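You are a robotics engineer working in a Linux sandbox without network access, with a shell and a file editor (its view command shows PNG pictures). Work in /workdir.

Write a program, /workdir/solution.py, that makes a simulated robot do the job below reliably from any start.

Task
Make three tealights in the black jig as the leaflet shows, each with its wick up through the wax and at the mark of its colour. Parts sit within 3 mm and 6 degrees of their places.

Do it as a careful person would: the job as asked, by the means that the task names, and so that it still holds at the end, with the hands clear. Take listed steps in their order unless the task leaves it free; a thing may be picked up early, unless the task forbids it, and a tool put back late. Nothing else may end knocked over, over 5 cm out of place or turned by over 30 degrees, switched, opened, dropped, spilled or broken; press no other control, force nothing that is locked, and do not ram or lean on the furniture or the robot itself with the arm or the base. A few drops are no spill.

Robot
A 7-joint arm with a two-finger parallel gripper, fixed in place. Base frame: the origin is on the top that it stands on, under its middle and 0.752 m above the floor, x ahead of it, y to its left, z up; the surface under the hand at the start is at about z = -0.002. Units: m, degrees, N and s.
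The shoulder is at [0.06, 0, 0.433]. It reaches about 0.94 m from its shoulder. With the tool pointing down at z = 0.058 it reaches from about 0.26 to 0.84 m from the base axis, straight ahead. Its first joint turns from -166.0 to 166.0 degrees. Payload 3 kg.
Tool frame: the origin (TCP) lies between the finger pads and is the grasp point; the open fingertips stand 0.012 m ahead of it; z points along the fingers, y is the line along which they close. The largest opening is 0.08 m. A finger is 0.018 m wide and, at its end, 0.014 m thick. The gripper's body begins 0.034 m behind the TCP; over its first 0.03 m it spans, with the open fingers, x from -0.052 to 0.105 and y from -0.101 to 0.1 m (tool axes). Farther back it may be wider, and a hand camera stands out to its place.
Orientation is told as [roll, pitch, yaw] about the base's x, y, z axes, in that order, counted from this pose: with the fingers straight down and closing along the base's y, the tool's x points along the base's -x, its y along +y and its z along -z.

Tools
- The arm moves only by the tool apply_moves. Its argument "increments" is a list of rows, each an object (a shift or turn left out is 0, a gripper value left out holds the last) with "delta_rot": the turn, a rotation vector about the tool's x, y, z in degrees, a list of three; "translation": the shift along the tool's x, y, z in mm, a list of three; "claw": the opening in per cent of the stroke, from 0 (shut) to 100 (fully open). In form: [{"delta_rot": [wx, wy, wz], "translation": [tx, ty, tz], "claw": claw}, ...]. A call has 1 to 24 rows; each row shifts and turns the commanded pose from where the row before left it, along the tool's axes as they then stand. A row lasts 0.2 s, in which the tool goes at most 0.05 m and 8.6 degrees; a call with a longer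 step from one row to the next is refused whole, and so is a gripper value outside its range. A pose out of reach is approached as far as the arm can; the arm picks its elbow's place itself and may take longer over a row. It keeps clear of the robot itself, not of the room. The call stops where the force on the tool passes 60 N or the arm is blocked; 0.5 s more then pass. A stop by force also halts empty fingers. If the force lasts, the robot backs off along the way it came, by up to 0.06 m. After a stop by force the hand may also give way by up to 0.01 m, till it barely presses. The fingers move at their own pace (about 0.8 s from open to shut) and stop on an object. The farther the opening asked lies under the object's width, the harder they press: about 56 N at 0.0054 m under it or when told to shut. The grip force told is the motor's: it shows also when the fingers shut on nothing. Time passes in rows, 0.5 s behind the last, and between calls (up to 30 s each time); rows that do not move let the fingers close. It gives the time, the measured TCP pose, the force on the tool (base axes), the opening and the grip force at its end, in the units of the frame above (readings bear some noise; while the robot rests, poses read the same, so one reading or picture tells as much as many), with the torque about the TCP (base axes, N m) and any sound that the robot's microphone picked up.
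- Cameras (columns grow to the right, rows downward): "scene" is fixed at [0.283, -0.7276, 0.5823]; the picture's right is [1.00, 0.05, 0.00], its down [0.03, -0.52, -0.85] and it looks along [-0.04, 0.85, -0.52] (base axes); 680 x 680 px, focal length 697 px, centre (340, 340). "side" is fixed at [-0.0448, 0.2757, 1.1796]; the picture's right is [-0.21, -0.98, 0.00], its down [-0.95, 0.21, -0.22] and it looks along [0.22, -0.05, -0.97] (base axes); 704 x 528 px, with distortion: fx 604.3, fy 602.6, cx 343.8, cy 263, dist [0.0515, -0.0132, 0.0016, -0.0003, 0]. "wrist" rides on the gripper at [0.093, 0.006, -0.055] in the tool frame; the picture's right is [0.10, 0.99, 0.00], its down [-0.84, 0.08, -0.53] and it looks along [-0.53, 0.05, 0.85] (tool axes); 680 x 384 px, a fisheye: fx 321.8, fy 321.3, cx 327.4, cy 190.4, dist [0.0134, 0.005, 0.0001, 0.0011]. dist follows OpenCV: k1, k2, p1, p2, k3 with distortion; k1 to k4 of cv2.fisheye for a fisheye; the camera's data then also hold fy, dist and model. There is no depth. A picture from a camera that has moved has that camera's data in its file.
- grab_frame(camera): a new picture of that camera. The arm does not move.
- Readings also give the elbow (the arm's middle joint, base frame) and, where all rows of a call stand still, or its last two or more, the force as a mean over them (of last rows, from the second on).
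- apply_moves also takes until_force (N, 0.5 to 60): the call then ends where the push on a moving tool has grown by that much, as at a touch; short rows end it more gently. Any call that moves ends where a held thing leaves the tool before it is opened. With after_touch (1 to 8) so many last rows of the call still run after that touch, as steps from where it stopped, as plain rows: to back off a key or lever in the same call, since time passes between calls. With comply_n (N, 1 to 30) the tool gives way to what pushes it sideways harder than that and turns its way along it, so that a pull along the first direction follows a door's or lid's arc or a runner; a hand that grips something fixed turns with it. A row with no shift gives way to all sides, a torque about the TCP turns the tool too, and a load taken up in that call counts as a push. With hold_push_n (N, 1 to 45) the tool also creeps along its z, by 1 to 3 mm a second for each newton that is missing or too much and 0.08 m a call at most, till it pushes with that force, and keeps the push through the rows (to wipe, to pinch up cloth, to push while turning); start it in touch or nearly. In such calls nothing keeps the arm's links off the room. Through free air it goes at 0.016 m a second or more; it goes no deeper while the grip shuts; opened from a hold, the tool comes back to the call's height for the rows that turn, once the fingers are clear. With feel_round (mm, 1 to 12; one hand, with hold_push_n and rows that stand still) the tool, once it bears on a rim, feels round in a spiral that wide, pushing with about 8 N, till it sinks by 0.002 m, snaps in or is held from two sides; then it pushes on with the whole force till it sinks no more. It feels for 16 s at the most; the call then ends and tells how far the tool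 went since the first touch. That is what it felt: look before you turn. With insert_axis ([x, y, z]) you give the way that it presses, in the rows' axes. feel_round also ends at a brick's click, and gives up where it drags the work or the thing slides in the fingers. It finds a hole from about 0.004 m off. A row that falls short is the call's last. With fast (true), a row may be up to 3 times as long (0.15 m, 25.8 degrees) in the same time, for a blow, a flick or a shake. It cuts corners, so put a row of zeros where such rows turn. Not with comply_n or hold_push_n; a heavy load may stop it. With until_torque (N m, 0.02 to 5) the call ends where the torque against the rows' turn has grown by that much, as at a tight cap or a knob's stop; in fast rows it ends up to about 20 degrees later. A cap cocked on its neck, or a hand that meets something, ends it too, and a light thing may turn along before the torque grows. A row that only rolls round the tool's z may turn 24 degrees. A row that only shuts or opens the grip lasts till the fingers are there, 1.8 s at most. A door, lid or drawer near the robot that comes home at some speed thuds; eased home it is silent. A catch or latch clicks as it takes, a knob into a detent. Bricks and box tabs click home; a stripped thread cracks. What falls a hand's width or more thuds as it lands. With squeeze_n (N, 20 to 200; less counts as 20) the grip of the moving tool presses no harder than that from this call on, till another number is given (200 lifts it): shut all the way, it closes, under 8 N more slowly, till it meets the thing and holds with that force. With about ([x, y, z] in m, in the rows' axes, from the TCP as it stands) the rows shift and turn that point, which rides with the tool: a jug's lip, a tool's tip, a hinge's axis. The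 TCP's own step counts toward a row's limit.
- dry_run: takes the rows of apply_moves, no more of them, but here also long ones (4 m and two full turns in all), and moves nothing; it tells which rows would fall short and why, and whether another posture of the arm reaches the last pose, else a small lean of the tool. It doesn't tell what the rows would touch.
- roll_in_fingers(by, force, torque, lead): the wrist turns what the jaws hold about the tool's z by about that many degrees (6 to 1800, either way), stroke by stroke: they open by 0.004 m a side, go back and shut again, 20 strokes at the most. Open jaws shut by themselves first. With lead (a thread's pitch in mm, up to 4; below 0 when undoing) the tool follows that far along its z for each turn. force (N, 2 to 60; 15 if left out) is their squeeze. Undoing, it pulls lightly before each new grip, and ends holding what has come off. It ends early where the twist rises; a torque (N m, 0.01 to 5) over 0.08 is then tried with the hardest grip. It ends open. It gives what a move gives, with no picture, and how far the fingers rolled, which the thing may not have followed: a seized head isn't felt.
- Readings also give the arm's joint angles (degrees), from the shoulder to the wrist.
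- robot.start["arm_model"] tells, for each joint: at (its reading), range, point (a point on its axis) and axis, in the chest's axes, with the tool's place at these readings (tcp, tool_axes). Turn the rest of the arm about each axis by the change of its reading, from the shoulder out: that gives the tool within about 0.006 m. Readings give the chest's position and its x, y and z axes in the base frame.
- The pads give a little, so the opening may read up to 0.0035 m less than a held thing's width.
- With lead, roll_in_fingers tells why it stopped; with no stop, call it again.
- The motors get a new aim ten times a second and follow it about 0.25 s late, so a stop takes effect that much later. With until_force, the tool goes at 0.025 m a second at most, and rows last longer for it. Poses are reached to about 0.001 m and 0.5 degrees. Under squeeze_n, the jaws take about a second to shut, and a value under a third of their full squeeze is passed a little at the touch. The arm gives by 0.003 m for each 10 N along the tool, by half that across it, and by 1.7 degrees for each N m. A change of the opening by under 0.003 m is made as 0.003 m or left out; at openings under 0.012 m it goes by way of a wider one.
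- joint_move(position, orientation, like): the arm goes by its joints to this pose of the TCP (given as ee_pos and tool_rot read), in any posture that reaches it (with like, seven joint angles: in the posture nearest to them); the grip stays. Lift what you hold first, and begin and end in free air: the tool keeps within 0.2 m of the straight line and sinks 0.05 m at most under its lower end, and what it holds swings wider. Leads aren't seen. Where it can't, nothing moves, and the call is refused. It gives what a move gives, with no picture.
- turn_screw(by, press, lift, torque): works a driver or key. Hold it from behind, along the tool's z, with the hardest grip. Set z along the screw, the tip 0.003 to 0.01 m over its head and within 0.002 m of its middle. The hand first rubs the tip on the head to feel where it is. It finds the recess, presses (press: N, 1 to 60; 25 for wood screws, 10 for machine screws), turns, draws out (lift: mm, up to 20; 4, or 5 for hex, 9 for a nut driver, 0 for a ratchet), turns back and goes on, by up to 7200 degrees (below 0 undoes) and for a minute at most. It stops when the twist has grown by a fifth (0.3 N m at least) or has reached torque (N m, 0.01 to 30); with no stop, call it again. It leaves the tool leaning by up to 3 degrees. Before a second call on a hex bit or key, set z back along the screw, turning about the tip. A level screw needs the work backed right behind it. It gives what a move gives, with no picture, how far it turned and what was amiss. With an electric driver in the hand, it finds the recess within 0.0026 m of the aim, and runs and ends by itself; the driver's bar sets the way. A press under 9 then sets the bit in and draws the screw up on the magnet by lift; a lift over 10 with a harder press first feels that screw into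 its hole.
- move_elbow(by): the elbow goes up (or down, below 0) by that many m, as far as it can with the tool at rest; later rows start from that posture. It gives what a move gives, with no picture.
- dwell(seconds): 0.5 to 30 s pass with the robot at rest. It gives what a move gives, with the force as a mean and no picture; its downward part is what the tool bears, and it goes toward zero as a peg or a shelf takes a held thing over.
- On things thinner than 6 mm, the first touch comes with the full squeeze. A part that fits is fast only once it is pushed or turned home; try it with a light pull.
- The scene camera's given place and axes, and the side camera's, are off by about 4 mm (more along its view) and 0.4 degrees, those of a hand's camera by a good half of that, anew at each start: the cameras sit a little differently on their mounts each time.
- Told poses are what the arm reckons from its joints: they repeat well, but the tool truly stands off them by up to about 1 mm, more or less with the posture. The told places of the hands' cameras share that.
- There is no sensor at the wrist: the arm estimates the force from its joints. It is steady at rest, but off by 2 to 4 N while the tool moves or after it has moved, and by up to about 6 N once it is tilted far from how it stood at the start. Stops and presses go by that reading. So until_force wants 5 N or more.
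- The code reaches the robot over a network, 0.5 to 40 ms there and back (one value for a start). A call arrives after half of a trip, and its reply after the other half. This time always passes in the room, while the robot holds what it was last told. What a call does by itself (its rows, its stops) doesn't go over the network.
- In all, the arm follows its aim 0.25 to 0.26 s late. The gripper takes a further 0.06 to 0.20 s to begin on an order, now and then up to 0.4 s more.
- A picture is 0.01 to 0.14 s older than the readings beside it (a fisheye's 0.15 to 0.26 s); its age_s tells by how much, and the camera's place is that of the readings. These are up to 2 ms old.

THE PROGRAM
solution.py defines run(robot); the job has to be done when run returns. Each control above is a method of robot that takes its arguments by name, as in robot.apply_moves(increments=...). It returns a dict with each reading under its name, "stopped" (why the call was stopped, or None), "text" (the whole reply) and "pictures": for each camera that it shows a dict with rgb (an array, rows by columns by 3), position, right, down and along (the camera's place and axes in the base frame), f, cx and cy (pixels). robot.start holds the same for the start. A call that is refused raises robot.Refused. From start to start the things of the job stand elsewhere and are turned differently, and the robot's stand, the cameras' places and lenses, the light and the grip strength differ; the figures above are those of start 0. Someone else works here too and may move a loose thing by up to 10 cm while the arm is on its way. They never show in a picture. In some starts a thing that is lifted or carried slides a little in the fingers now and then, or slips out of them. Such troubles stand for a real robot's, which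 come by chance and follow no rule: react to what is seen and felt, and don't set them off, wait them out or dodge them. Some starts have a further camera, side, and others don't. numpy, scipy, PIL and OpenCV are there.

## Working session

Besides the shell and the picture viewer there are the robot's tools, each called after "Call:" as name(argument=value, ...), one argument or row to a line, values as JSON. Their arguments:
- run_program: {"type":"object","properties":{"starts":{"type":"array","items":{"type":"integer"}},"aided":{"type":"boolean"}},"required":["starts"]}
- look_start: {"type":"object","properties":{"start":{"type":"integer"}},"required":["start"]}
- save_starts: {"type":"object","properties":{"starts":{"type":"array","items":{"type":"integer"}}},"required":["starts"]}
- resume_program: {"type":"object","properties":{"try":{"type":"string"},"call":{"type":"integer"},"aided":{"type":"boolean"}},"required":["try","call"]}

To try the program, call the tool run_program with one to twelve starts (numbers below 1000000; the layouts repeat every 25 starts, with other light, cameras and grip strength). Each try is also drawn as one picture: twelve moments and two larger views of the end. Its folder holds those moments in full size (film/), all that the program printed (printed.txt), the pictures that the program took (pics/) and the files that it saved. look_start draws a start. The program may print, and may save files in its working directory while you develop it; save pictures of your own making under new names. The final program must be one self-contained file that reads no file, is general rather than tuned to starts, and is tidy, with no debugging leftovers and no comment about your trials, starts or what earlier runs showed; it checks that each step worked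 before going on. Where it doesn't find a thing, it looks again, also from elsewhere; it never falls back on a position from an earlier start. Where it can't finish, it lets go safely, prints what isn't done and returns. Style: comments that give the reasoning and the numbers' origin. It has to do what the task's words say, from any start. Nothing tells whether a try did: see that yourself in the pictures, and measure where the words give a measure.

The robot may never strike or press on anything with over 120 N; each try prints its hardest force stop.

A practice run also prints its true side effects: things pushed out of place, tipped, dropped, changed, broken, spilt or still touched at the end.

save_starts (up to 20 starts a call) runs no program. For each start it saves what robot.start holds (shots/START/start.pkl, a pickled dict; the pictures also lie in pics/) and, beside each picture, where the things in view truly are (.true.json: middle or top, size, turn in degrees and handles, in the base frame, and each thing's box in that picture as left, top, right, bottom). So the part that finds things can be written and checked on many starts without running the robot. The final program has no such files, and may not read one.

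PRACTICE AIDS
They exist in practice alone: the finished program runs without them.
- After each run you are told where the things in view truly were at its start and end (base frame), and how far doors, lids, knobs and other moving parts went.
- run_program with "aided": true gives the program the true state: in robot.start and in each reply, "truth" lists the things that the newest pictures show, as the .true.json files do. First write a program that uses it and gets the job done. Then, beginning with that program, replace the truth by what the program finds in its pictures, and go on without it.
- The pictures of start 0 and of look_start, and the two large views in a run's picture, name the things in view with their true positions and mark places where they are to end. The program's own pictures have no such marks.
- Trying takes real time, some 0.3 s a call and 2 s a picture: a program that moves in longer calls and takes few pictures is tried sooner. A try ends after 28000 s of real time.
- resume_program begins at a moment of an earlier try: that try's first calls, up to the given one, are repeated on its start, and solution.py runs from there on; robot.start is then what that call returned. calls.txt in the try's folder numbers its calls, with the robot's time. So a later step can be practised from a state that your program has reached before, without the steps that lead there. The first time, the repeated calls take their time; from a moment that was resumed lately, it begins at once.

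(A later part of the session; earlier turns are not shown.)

Call:
run_program(
  starts=[5000,5001,5002,5003,5004,5005,5006,5007,5008,5009,5010,5011],
)

```text
start 5000: the program ran to its end; ended at 621 s after 438 calls; force stops 0; side effects: none; picture: runs/037_start5000/film.png
truly, at the start (base frame, m): wicking jig middle [0.264, 0.207, 0.011], turned 163.0 degrees; steel candle cup middle [0.251, 0.623, 0.021], turned 148.0 degrees; waxed wick middle [0.133, 0.401, 0.019], turned 68.0 degrees; red wax blank middle [0.39, 0.436, 0.019], turned -86.0 degrees; steel candle cup middle [0.437, -0.058, 0.021], turned -163.0 degrees; waxed wick middle [0.296, 0.585, 0.029], turned 73.0 degrees; yellow wax blank middle [0.225, -0.101, 0.019], turned -10.0 degrees; steel candle cup middle [0.323, -0.194, 0.021], turned 44.0 degrees; waxed wick middle [0.382, 0.487, 0.029], turned -120.0 degrees; green wax blank middle [0.39, 0.652, 0.019], turned -132.0 degrees; cup and wick board middle [0.314, 0.537, 0.003], turned -86.0 degrees
truly, at the end (base frame, m): wicking jig middle [0.264, 0.207, 0.011], turned 163.0 degrees; steel candle cup middle [0.332, 0.177, 0.026], turned 58.0 degrees; waxed wick middle [0.188, 0.22, 0.037], turned 38.0 degrees; red wax blank middle [0.332, 0.177, 0.027], turned 116.0 degrees; steel candle cup middle [0.261, 0.2, 0.026], turned 71.0 degrees; waxed wick middle [0.262, 0.2, 0.037], turned -135.0 degrees; yellow wax blank middle [0.262, 0.2, 0.027], turned 65.0 degrees; steel candle cup middle [0.189, 0.221, 0.026], turned 104.0 degrees; waxed wick middle [0.332, 0.178, 0.037], turned 60.0 degrees; green wax blank middle [0.189, 0.221, 0.027], turned 32.0 degrees; yellow t-shirt middle [0.57, 0.302, 0.043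], its own corners (two of the hem, then the upper outer ends) [[0.471, 0.342, -0.001], [0.503, 0.324, -0.001], [0.474, 0.26, 0.028], [0.475, 0.274, 0.001]], the middle of its top edge [0.629, 0.282, 0.076], 12% lying open; cup and wick board middle [0.314, 0.537, 0.003], turned -86.0 degrees
All three tealights are made.

start 5001: the program ran to its end; ended at 566 s after 403 calls; force stops 0; side effects: none; picture: runs/037_start5001/film.png
truly, at the start (base frame, m): wicking jig middle [0.43, 0.297, 0.012], turned -30.0 degrees; steel candle cup middle [0.541, 0.449, 0.023], turned -154.0 degrees; waxed wick middle [0.506, 0.487, 0.02], turned -46.0 degrees; red wax blank middle [0.774, 0.362, 0.021], turned 104.0 degrees; steel candle cup middle [0.687, 0.558, 0.023], turned 7.0 degrees; waxed wick middle [0.687, 0.383, 0.031], turned 76.0 degrees; yellow wax blank middle [0.294, 0.065, 0.021], turned -1.0 degrees; steel candle cup middle [0.349, 0.127, 0.023], turned 86.0 degrees; waxed wick middle [0.658, 0.317, 0.031], turned -24.0 degrees; green wax blank middle [0.252, -0.061, 0.021], turned -91.0 degrees; mould half middle [0.193, 0.412, 0.05], turned 105.0 degrees
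truly, at the end (base frame, m): wicking jig middle [0.43, 0.297, 0.012], turned -30.0 degrees; steel candle cup middle [0.374, 0.338, 0.027], turned -154.0 degrees; waxed wick middle [0.494, 0.269, 0.036], turned 180.0 degrees; red wax blank middle [0.374, 0.338, 0.027], turned -15.0 degrees; steel candle cup middle [0.434, 0.304, 0.027], turned -162.0 degrees; waxed wick middle [0.434, 0.305, 0.036], turned 2.0 degrees; yellow wax blank middle [0.434, 0.304, 0.027], turned 30.0 degrees; steel candle cup middle [0.494, 0.269, 0.027], turned 56.0 degrees; waxed wick middle [0.375, 0.339, 0.036], turned -69.0 degrees; green wax blank middle [0.494, 0.27, 0.027], turned -45.0 degrees; mould half middle [0.193, 0.412, 0.05], turned 105.0 degrees; wax blank board middle [0.326, 0.022, 0.005], turned -129.0 degrees
All three tealights are made.

start 5002: the program ran to its end; ended at 565 s after 403 calls; force stops 0; side effects: none; picture: runs/037_start5002/film.png
truly, at the start (base frame, m): wicking jig middle [0.199, 0.465, 0.009], turned 34.0 degrees; steel candle cup middle [0.324, 0.21, 0.018], turned 26.0 degrees; waxed wick middle [0.109, 0.65, 0.026], turned -88.0 degrees; red wax blank middle [0.241, 0.683, 0.017], turned -45.0 degrees; steel candle cup middle [0.13, 0.817, 0.018], turned -86.0 degrees; waxed wick middle [0.243, 0.807, 0.026], turned -69.0 degrees; yellow wax blank middle [0.317, 0.287, 0.014], turned -7.0 degrees; steel candle cup middle [0.319, 0.581, 0.008], turned 96.0 degrees; waxed wick middle [0.304, 0.698, 0.026], turned 73.0 degrees; green wax blank middle [0.147, 0.269, 0.012], turned 94.0 degrees; tealight leaflet middle [0.551, 0.098, 0.129], turned -88.0 degrees; yellow t-shirt middle [0.536, 0.499, 0.042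], its own corners (two of the hem, then the upper outer ends) [[0.437, 0.537, -0.002], [0.469, 0.52, -0.002], [0.441, 0.455, 0.027], [0.442, 0.469, 0.001]], the middle of its top edge [0.595, 0.48, 0.075], 12% lying open; wax blank board middle [0.298, 0.147, 0.002], turned -88.0 degrees
truly, at the end (base frame, m): wicking jig middle [0.199, 0.466, 0.009], turned 33.0 degrees; steel candle cup middle [0.139, 0.435, 0.022], turned 65.0 degrees; waxed wick middle [0.25, 0.509, 0.031], turned 137.0 degrees; red wax blank middle [0.139, 0.435, 0.023], turned 111.0 degrees; steel candle cup middle [0.25, 0.509, 0.022], turned 79.0 degrees; waxed wick middle [0.194, 0.471, 0.031], turned 142.0 degrees; yellow wax blank middle [0.195, 0.471, 0.023], turned 17.0 degrees; steel candle cup middle [0.195, 0.471, 0.022], turned 36.0 degrees; waxed wick middle [0.14, 0.435, 0.031], turned 74.0 degrees; green wax blank middle [0.25, 0.508, 0.023], turned 138.0 degrees; wax blank board middle [0.298, 0.147, 0.002], turned -88.0 degrees
All three tealights are made.

start 5003: the program ran to its end; ended at 577 s after 419 calls; force stops 0; side effects: none; picture: runs/037_start5003/film.png
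truly, at the start (base frame, m): wicking jig middle [0.493, 0.163, 0.01], turned 174.0 degrees; steel candle cup middle [0.309, -0.138, 0.02], turned 7.0 degrees; waxed wick middle [0.586, 0.453, 0.028], turned 113.0 degrees; red wax blank middle [0.621, 0.338, 0.019], turned -137.0 degrees; steel candle cup middle [0.28, -0.014, 0.02], turned -170.0 degrees; waxed wick middle [0.742, 0.287, 0.028], turned 116.0 degrees; yellow wax blank middle [0.68, 0.25, 0.019], turned -108.0 degrees; steel candle cup middle [0.319, -0.07, 0.02], turned 5.0 degrees; waxed wick middle [0.734, 0.245, 0.028], turned -121.0 degrees; green wax blank middle [0.69, 0.503, 0.019], turned 97.0 degrees
truly, at the end (base frame, m): wicking jig middle [0.493, 0.163, 0.01], turned 174.0 degrees; steel candle cup middle [0.425, 0.163, 0.023], turned -109.0 degrees; waxed wick middle [0.491, 0.156, 0.032], turned -98.0 degrees; red wax blank middle [0.559, 0.148, 0.024], turned 103.0 degrees; steel candle cup middle [0.558, 0.148, 0.023], turned 168.0 degrees; waxed wick middle [0.558, 0.148, 0.032], turned -50.0 degrees; yellow wax blank middle [0.492, 0.156, 0.024], turned 135.0 degrees; steel candle cup middle [0.492, 0.156, 0.023], turned -77.0 degrees; waxed wick middle [0.426, 0.163, 0.032], turned -2.0 degrees; green wax blank middle [0.425, 0.162, 0.024], turned -99.0 degrees; wax blank board middle [0.301, -0.091, 0.003], turned -136.0 degrees
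All three tealights are made.

start 5004: the program ran to its end; ended at 643 s after 467 calls; force stops 0; side effects: none; picture: runs/037_start5004/film.png
truly, at the start (base frame, m): wicking jig middle [0.267, -0.217, 0.009], turned -85.0 degrees; steel candle cup middle [-0.058, -0.302, 0.019], turned 20.0 degrees; waxed wick middle [0.331, 0.094, 0.027], turned -56.0 degrees; red wax blank middle [0.41, -0.071, 0.018], turned 128.0 degrees; steel candle cup middle [0.469, -0.13, 0.019], turned -99.0 degrees; waxed wick middle [0.405, 0.032, 0.027], turned -174.0 degrees; yellow wax blank middle [0.082, -0.289, 0.018], turned -18.0 degrees; steel candle cup middle [0.121, -0.353, 0.019], turned 106.0 degrees; waxed wick middle [0.405, -0.119, 0.027], turned -170.0 degrees; green wax blank middle [0.437, 0.123, 0.018], turned -174.0 degrees; yellow t-shirt middle [0.44, -0.353, 0.042], its own corners (two of the hem, then the upper outer ends) [[0.405, -0.253, -0.002], [0.413, -0.288, -0.002], [0.345, -0.309, 0.027], [0.356, -0.301, 0.0]], the middle of its top edge [0.464, -0.41, 0.075], 12% lying open; cup and wick board middle [0.432, 0.015, 0.002], turned -134.0 degrees
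truly, at the end (base frame, m): wicking jig middle [0.266, -0.216, 0.009], turned -85.0 degrees; steel candle cup middle [0.268, -0.148, 0.023], turned 153.0 degrees; waxed wick middle [0.281, -0.283, 0.032], turned -112.0 degrees; red wax blank middle [0.268, -0.148, 0.023], turned 151.0 degrees; steel candle cup middle [0.274, -0.215, 0.023], turned -119.0 degrees; waxed wick middle [0.273, -0.215, 0.032], turned -175.0 degrees; yellow wax blank middle [0.273, -0.215, 0.023], turned 58.0 degrees; steel candle cup middle [0.281, -0.283, 0.023], turned -150.0 degrees; waxed wick middle [0.267, -0.148, 0.032], turned -142.0 degrees; green wax blank middle [0.281, -0.283, 0.023], turned 156.0 degrees; yellow t-shirt middle [0.44, -0.353, 0.042], its own corners (two of the hem, then the upper outer ends) [[0.405, -0.253, -0.002], [0.413, -0.288, -0.002], [0.345, -0.309, 0.027], [0.356, -0.301, 0.0]], the middle of its top edge [0.464, -0.41, 0.075], 12% lying open
Pocket 1: the wax has been moved.
All three tealights are made.

start 5005: the program ran to its end; ended at 641 s after 452 calls; force stops 0; side effects: none; picture: runs/037_start5005/film.png
truly, at the start (base frame, m): wicking jig middle [0.325, 0.226, 0.01], turned 154.0 degrees; steel candle cup middle [0.106, 0.547, 0.009], turned -35.0 degrees; waxed wick middle [0.159, 0.479, 0.028], turned 35.0 degrees; red wax blank middle [0.226, 0.054, 0.019], turned -116.0 degrees; steel candle cup middle [0.388, 0.635, 0.02], turned -93.0 degrees; waxed wick middle [0.319, 0.535, 0.028], turned -82.0 degrees; yellow wax blank middle [0.27, -0.08, 0.019], turned 48.0 degrees; steel candle cup middle [0.403, 0.008, 0.02], turned -66.0 degrees; waxed wick middle [0.391, 0.475, 0.028], turned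 -127.0 degrees; green wax blank middle [0.249, 0.67, 0.019], turned -141.0 degrees; cup and wick board middle [0.273, 0.577, 0.003], turned -90.0 degrees; yellow t-shirt middle [0.558, 0.357, 0.043], its own corners (two of the hem, then the upper outer ends) [[0.457, 0.39, -0.001], [0.49, 0.375, -0.001], [0.465, 0.309, 0.028], [0.465, 0.322, 0.002]], the middle of its top edge [0.618, 0.34, 0.076], 12% lying open
truly, at the end (base frame, m): wicking jig middle [0.325, 0.226, 0.01], turned 154.0 degrees; steel candle cup middle [0.381, 0.19, 0.023], turned -95.0 degrees; waxed wick middle [0.261, 0.249, 0.032], turned 65.0 degrees; red wax blank middle [0.381, 0.19, 0.024], turned -146.0 degrees; steel candle cup middle [0.262, 0.248, 0.023], turned -100.0 degrees; yellow wax blank middle [0.321, 0.219, 0.024], turned 109.0 degrees; steel candle cup middle [0.322, 0.219, 0.023], turned 145.0 degrees; green wax blank middle [0.261, 0.249, 0.024], turned 69.0 degrees; yellow t-shirt middle [0.558, 0.357, 0.043], its own corners (two of the hem, then the upper outer ends) [[0.457, 0.39, -0.001], [0.49, 0.375, -0.001], [0.465, 0.309, 0.028], [0.465, 0.322, 0.002]], the middle of its top edge [0.618, 0.34, 0.076], 12% lying open; tealight leaflet middle [0.585, 0.001, 0.13], turned -85.0 degrees; wax blank board middle [0.287, -0.015, 0.003], turned -85.0 degrees
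Pocket 3: the fingers missed the cup.
All three tealights are made.

start 5006: the program ran to its end; ended at 577 s after 415 calls; force stops 0; side effects: none; picture: runs/037_start5006/film.png
truly, at the start (base frame, m): wicking jig middle [0.291, 0.458, 0.007], turned -26.0 degrees; steel candle cup middle [0.211, 0.781, 0.018], turned 21.0 degrees; waxed wick middle [0.189, 0.677, 0.025], turned 41.0 degrees; red wax blank middle [0.28, 0.301, 0.016], turned -78.0 degrees; steel candle cup middle [0.32, 0.627, 0.018], turned 132.0 degrees; waxed wick middle [0.29, 0.742, 0.025], turned 131.0 degrees; yellow wax blank middle [0.367, 0.111, 0.016], turned -95.0 degrees; steel candle cup middle [0.456, 0.593, 0.014], turned 157.0 degrees; waxed wick middle [0.381, 0.639, 0.025], turned 16.0 degrees; green wax blank middle [0.213, 0.143, 0.016], turned 47.0 degrees; mould half middle [0.03, 0.695, 0.044], turned -102.0 degrees; cup and wick board middle [0.323, 0.74, 0.001], turned -91.0 degrees; wax blank board middle [0.291, 0.193, 0.001], turned -101.0 degrees
truly, at the end (base frame, m): wicking jig middle [0.291, 0.459, 0.007], turned -26.0 degrees; steel candle cup middle [0.235, 0.496, 0.021], turned -136.0 degrees; waxed wick middle [0.355, 0.437, 0.03], turned -94.0 degrees; red wax blank middle [0.235, 0.495, 0.022], turned -63.0 degrees; steel candle cup middle [0.295, 0.466, 0.021], turned 26.0 degrees; waxed wick middle [0.235, 0.496, 0.03], turned -4.0 degrees; yellow wax blank middle [0.295, 0.466, 0.022], turned -49.0 degrees; steel candle cup middle [0.354, 0.437, 0.021], turned 80.0 degrees; waxed wick middle [0.295, 0.465, 0.03], turned -74.0 degrees; green wax blank middle [0.354, 0.437, 0.022], turned 61.0 degrees; wax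 blank board middle [0.291, 0.193, 0.001], turned -101.0 degrees
All three tealights are made.

start 5007: the program ran to its end; ended at 581 s after 417 calls; force stops 0; side effects: none; picture: runs/037_start5007/film.png
truly, at the start (base frame, m): wicking jig middle [0.303, 0.385, 0.003], turned -168.0 degrees; steel candle cup middle [0.194, 0.683, 0.014], turned -3.0 degrees; waxed wick middle [0.253, 0.625, 0.021], turned 94.0 degrees; red wax blank middle [0.237, 0.083, 0.012], turned 7.0 degrees; steel candle cup middle [0.413, 0.019, 0.014], turned -48.0 degrees; waxed wick middle [0.373, 0.756, 0.021], turned -1.0 degrees; yellow wax blank middle [0.312, 0.74, 0.012], turned -136.0 degrees; steel candle cup middle [0.445, 0.599, 0.014], turned -124.0 degrees; waxed wick middle [0.39, 0.649, 0.021], turned 75.0 degrees; green wax blank middle [0.235, 0.147, 0.012], turned 106.0 degrees; yellow t-shirt middle [0.591, 0.388, 0.037], its own corners (two of the hem, then the upper outer ends) [[0.498, 0.439, -0.007], [0.527, 0.418, -0.007], [0.49, 0.358, 0.022], [0.493, 0.371, -0.005]], the middle of its top edge [0.647, 0.361, 0.07], 12% lying open; tealight leaflet middle [0.553, -0.034, 0.124], turned -96.0 degrees; wax blank board middle [0.299, 0.061, -0.003], turned -93.0 degrees
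truly, at the end (base frame, m): wicking jig middle [0.303, 0.385, 0.003], turned -168.0 degrees; steel candle cup middle [0.305, 0.378, 0.017], turned 100.0 degrees; waxed wick middle [0.305, 0.378, 0.025], turned -42.0 degrees; red wax blank middle [0.369, 0.391, 0.017], turned -23.0 degrees; steel candle cup middle [0.369, 0.391, 0.017], turned -86.0 degrees; waxed wick middle [0.369, 0.391, 0.025], turned 105.0 degrees; yellow wax blank middle [0.305, 0.378, 0.017], turned -115.0 degrees; steel candle cup middle [0.24, 0.363, 0.017], turned -16.0 degrees; waxed wick middle [0.24, 0.363, 0.025], turned -105.0 degrees; green wax blank middle [0.241, 0.362, 0.017], turned 121.0 degrees; wax blank board middle [0.299, 0.061, -0.003], turned -93.0 degrees
All three tealights are made.

start 5008: the program ran to its end; ended at 540 s after 406 calls; force stops 0; side effects: none; picture: runs/037_start5008/film.png
truly, at the start (base frame, m): wicking jig middle [0.363, -0.002, 0.004], turned -56.0 degrees; steel candle cup middle [0.582, 0.332, 0.015], turned 42.0 degrees; waxed wick middle [0.455, 0.248, 0.023], turned -110.0 degrees; red wax blank middle [0.274, -0.119, 0.013], turned -70.0 degrees; steel candle cup middle [0.728, 0.235, 0.015], turned -31.0 degrees; waxed wick middle [0.551, 0.252, 0.023], turned -154.0 degrees; yellow wax blank middle [0.566, 0.169, 0.013], turned -104.0 degrees; steel candle cup middle [0.267, -0.193, 0.015], turned -129.0 degrees; waxed wick middle [0.572, 0.209, 0.023], turned -39.0 degrees; green wax blank middle [0.183, -0.223, 0.013], turned 56.0 degrees; cup and wick board middle [0.561, 0.218, -0.003], turned -131.0 degrees
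truly, at the end (base frame, m): wicking jig middle [0.363, -0.002, 0.004], turned -56.0 degrees; steel candle cup middle [0.329, 0.062, 0.019], turned 93.0 degrees; waxed wick middle [0.409, -0.058, 0.029], turned 153.0 degrees; red wax blank middle [0.329, 0.062, 0.02], turned 15.0 degrees; steel candle cup middle [0.37, 0.003, 0.019], turned 13.0 degrees; waxed wick middle [0.328, 0.062, 0.029], turned -124.0 degrees; yellow wax blank middle [0.37, 0.003, 0.02], turned -164.0 degrees; steel candle cup middle [0.41, -0.058, 0.019], turned -98.0 degrees; waxed wick middle [0.369, 0.003, 0.029], turned -54.0 degrees; green wax blank middle [0.41, -0.058, 0.02], turned 70.0 degrees; yellow t-shirt middle [0.64, -0.143, 0.037], its own corners (two of the hem, then the upper outer ends) [[0.589, -0.05, -0.007], [0.602, -0.083, -0.007], [0.539, -0.114, 0.022], [0.549, -0.104, -0.005]], the middle of its top edge [0.672, -0.196, 0.07], 12% lying open; cup and wick board middle [0.561, 0.218, -0.003], turned -131.0 degrees
All three tealights are made.

start 5009: the program ran to its end; ended at 589 s after 410 calls; force stops 0; side effects: none; picture: runs/037_start5009/film.png
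truly, at the start (base frame, m): wicking jig middle [0.44, 0.138, 0.009], turned 62.0 degrees; steel candle cup middle [0.609, 0.27, 0.019], turned 45.0 degrees; waxed wick middle [0.583, 0.339, 0.017], turned 112.0 degrees; red wax blank middle [0.201, -0.193, 0.017], turned -5.0 degrees; steel candle cup middle [0.312, 0.022, 0.019], turned 93.0 degrees; waxed wick middle [0.686, 0.24, 0.027], turned 138.0 degrees; yellow wax blank middle [0.81, 0.266, 0.017], turned 177.0 degrees; steel candle cup middle [0.357, -0.063, 0.019], turned 86.0 degrees; waxed wick middle [0.738, 0.076, 0.027], turned -76.0 degrees; green wax blank middle [0.612, 0.177, 0.017], turned 0.0 degrees; cup and wick board middle [0.718, 0.229, 0.001], turned -143.0 degrees; mould half middle [0.274, 0.341, 0.044], turned 24.0 degrees; yellow t-shirt middle [0.728, -0.106, 0.041], its own corners (two of the hem, then the upper outer ends) [[0.696, -0.005, -0.003], [0.703, -0.04, -0.003], [0.634, -0.059, 0.026], [0.646, -0.051, -0.001]], the middle of its top edge [0.749, -0.165, 0.074], 12% lying open
truly, at the end (base frame, m): wicking jig middle [0.44, 0.138, 0.009], turned 62.0 degrees; steel candle cup middle [0.433, 0.141, 0.024], turned 97.0 degrees; waxed wick middle [0.467, 0.206, 0.034], turned 97.0 degrees; red wax blank middle [0.397, 0.076, 0.025], turned 69.0 degrees; steel candle cup middle [0.467, 0.206, 0.024], turned 175.0 degrees; waxed wick middle [0.398, 0.077, 0.034], turned -70.0 degrees; yellow wax blank middle [0.433, 0.141, 0.025], turned 147.0 degrees; steel candle cup middle [0.398, 0.077, 0.024], turned -68.0 degrees; waxed wick middle [0.434, 0.141, 0.034], turned 136.0 degrees; green wax blank middle [0.467, 0.206, 0.025], turned 1.0 degrees; mould half middle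 [0.274, 0.341, 0.044], turned 24.0 degrees
All three tealights are made.

start 5010: the program ran to its end; ended at 645 s after 465 calls; force stops 0; side effects: none; picture: runs/037_start5010/film.png
truly, at the start (base frame, m): wicking jig middle [0.332, 0.312, 0.01], turned -118.0 degrees; steel candle cup middle [0.198, 0.018, 0.02], turned 58.0 degrees; waxed wick middle [0.262, 0.497, 0.017], turned -125.0 degrees; red wax blank middle [0.249, 0.763, 0.018], turned 96.0 degrees; steel candle cup middle [0.31, 0.482, 0.017], turned -125.0 degrees; waxed wick middle [0.373, 0.592, 0.027], turned 28.0 degrees; yellow wax blank middle [0.374, 0.699, 0.018], turned -67.0 degrees; steel candle cup middle [0.33, 0.024, 0.02], turned 100.0 degrees; waxed wick middle [0.424, 0.537, 0.027], turned -98.0 degrees; green wax blank middle [0.3, 0.161, 0.018], turned -22.0 degrees; cup and wick board middle [0.32, 0.624, 0.003], turned -114.0 degrees
truly, at the end (base frame, m): wicking jig middle [0.332, 0.312, 0.01], turned -117.0 degrees; steel candle cup middle [0.307, 0.248, 0.024], turned 155.0 degrees; red wax blank middle [0.371, 0.369, 0.024], turned -114.0 degrees; steel candle cup middle [0.338, 0.309, 0.024], turned 171.0 degrees; waxed wick middle [0.338, 0.308, 0.033], turned -2.0 degrees; yellow wax blank middle [0.339, 0.309, 0.024], turned 114.0 degrees; steel candle cup middle [0.371, 0.369, 0.024], turned 123.0 degrees; waxed wick middle [0.372, 0.37, 0.033], turned -143.0 degrees; green wax blank middle [0.307, 0.248, 0.024], turned 23.0 degrees; wax blank board middle [0.276, 0.057, 0.003], turned -98.0 degrees; yellow t-shirt middle [0.574, 0.365, 0.043], its own corners (two of the hem, then the upper outer ends) [[0.482, 0.419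, -0.001], [0.511, 0.397, -0.001], [0.473, 0.338, 0.028], [0.476, 0.351, 0.001]], the middle of its top edge [0.63, 0.337, 0.076], 12% lying open
Pocket 1: the cup can't be reached.
All three tealights are made.

start 5011: the program ran to its end; ended at 657 s after 465 calls; force stops 0; side effects: none; picture: runs/037_start5011/film.png
truly, at the start (base frame, m): wicking jig middle [0.458, -0.032, 0.006], turned -58.0 degrees; steel candle cup middle [0.538, 0.299, 0.005], turned 157.0 degrees; waxed wick middle [0.532, 0.224, 0.024], turned -92.0 degrees; red wax blank middle [0.274, -0.106, 0.015], turned 21.0 degrees; steel candle cup middle [0.648, 0.209, 0.017], turned 180.0 degrees; waxed wick middle [0.694, 0.109, 0.024], turned 104.0 degrees; yellow wax blank middle [0.725, 0.153, 0.015], turned 44.0 degrees; steel candle cup middle [0.23, -0.236, 0.017], turned -121.0 degrees; waxed wick middle [0.631, 0.007, 0.024], turned 46.0 degrees; green wax blank middle [0.307, -0.303, 0.015], turned -170.0 degrees; yellow t-shirt middle [0.637, -0.193, 0.04], its own corners (two of the hem, then the upper outer ends) [[0.598, -0.094, -0.004], [0.608, -0.129, -0.004], [0.541, -0.152, 0.025], [0.552, -0.143, -0.002]], the middle of its top edge [0.663, -0.25, 0.073], 12% lying open; wax blank board middle [0.221, -0.225, 0.0], turned -137.0 degrees; tealight leaflet middle [0.355, -0.469, 0.127], turned -137.0 degrees
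truly, at the end (base frame, m): wicking jig middle [0.458, -0.032, 0.006], turned -58.0 degrees; steel candle cup middle [0.464, -0.028, 0.02], turned 137.0 degrees; waxed wick middle [0.5, -0.084, 0.029], turned -135.0 degrees; red wax blank middle [0.43, 0.028, 0.021], turned 110.0 degrees; steel candle cup middle [0.429, 0.028, 0.02], turned -67.0 degrees; waxed wick middle [0.43, 0.028, 0.029], turned 135.0 degrees; yellow wax blank middle [0.464, -0.028, 0.021], turned 4.0 degrees; steel candle cup middle [0.5, -0.085, 0.02], turned 152.0 degrees; waxed wick middle [0.464, -0.028, 0.029], turned 121.0 degrees; green wax blank middle [0.5, -0.085, 0.021], turned -133.0 degrees; yellow t-shirt middle [0.637, -0.193, 0.04], its own corners (two of the hem, then the upper outer ends) [[0.598, -0.094, -0.004], [0.608, -0.129, -0.004], [0.541, -0.152, 0.025], [0.552, -0.143, -0.002]], the middle of its top edge [0.663, -0.25, 0.073], 12% lying open; cup and wick board middle [0.622, 0.153, 0.0], turned -138.0 degrees
Pocket 1: the cup has been moved.
All three tealights are made.
```

```bash
cd /workdir && md5sum solution.py && wc -l solution.py && cat my/t42.py && python3 my/t42.py 037_start5005 037_start5010 && ls runs/037_start5005 runs/037_start5005/film && cat runs/037_start5005/printed.txt | tail -40
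```

```text
8ba51891ba5267ea8e170048bac576ed  solution.py
1959 solution.py
import sys,glob,os,cv2,numpy as np
ims=[]
for run in sys.argv[1:]:
    F=sorted(glob.glob(f'/workdir/runs/{run}/pics/*_wrist.png'),key=lambda f:int(os.path.basename(f).split('_')[0]))
    im=cv2.imread(F[-5])[20:330,90:570].copy(); cv2.putText(im,run[9:],(5,20),0,.7,(255,255,255),2); ims.append(im)
while len(ims)%3 and len(ims)>3: ims.append(0*ims[0])
n=min(3,len(ims))
cv2.imwrite('/workdir/my/a.png',np.vstack([np.hstack(ims[i:i+n]) for i in range(0,len(ims),n)]))
runs/037_start5005:
calls.txt
film
film.png
pics
printed.txt
solution.py

runs/037_start5005/film:
00_0s.png
01_22s.png
02_49s.png
03_73s.png
04_129s.png
05_163s.png
06_221s.png
07_276s.png
08_342s.png
09_427s.png
10_527s.png
11_641s.png
Pocket 3: the fingers missed the cup.
All three tealights are made.
```

View /workdir/my/a.png

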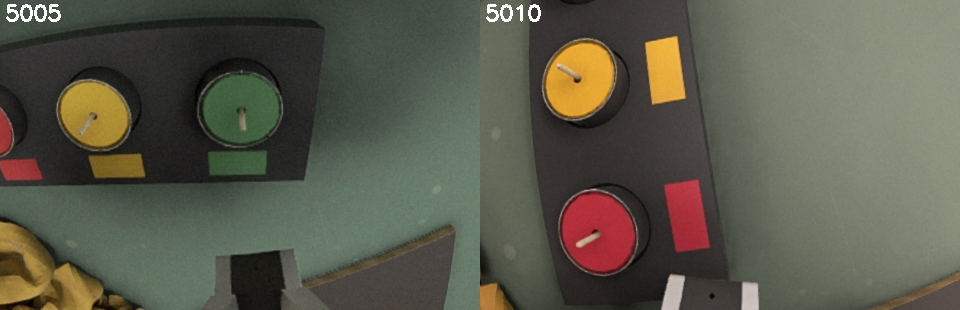

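View /workdir/runs/037_start5005/film.png

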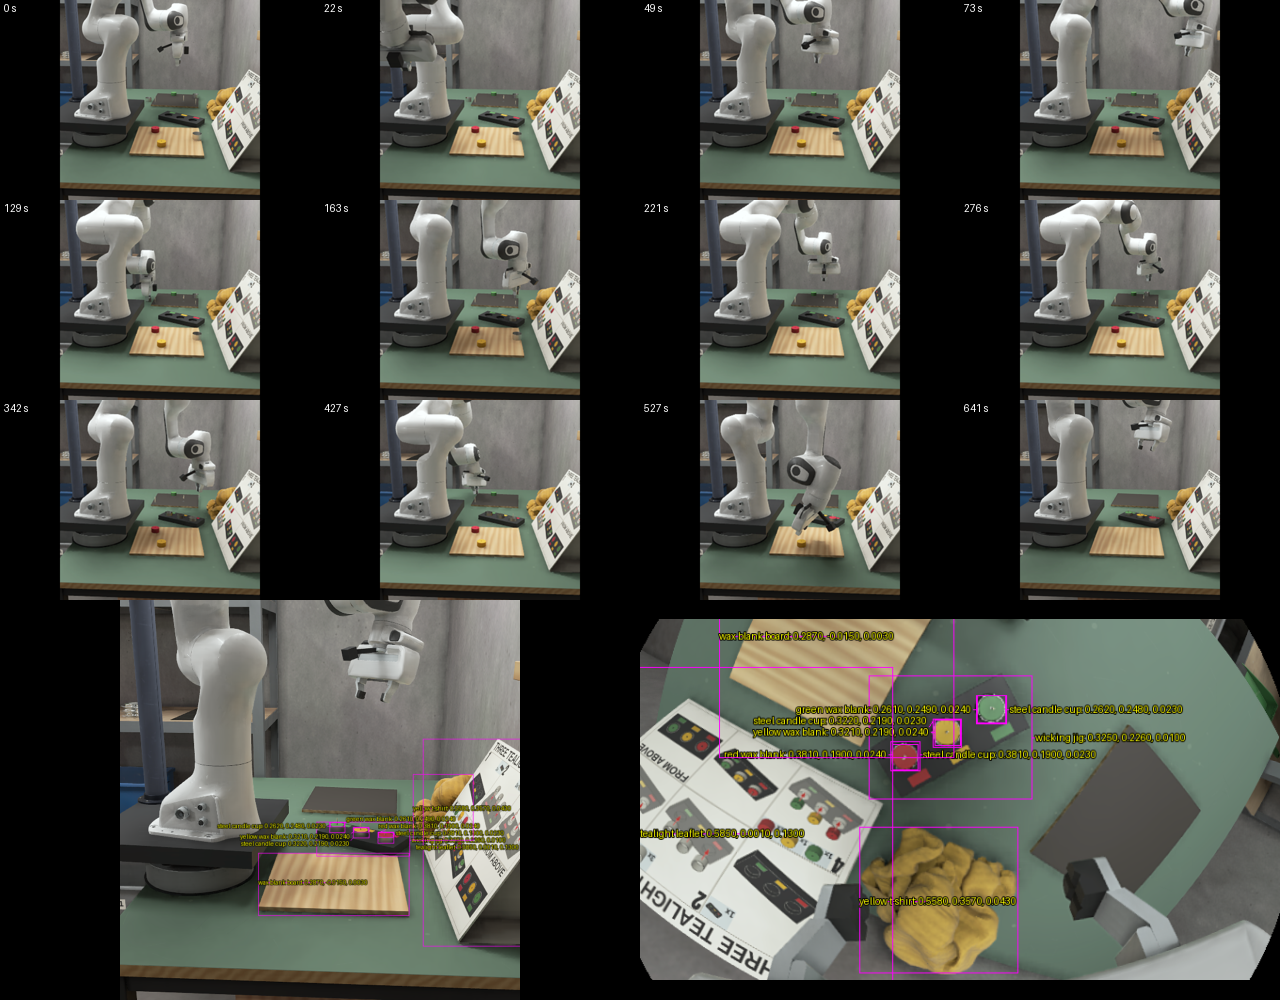

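```bash
cd /workdir && cat > my/t43.py <<'EOF'
import sys,glob,os,cv2,numpy as np
rows=[]
for run in sys.argv[1:]:
    F=sorted(glob.glob(f'/workdir/runs/{run}/pics/*_wrist.png'),key=lambda f:int(os.path.basename(f).split('_')[0]))
    ims=[]
    for k in (-4,-3,-2):
        im=cv2.imread(F[k])[20:330,90:570].copy(); cv2.putText(im,run[9:]+f' {k}',(5,20),0,.7,(255,255,255),2); ims.append(im)
    rows.append(np.hstack(ims))
cv2.imwrite('/workdir/my/b.png',np.vstack(rows))
EOF
python3 my/t43.py 037_start5005 037_start5010
```

```text
(no output)
```

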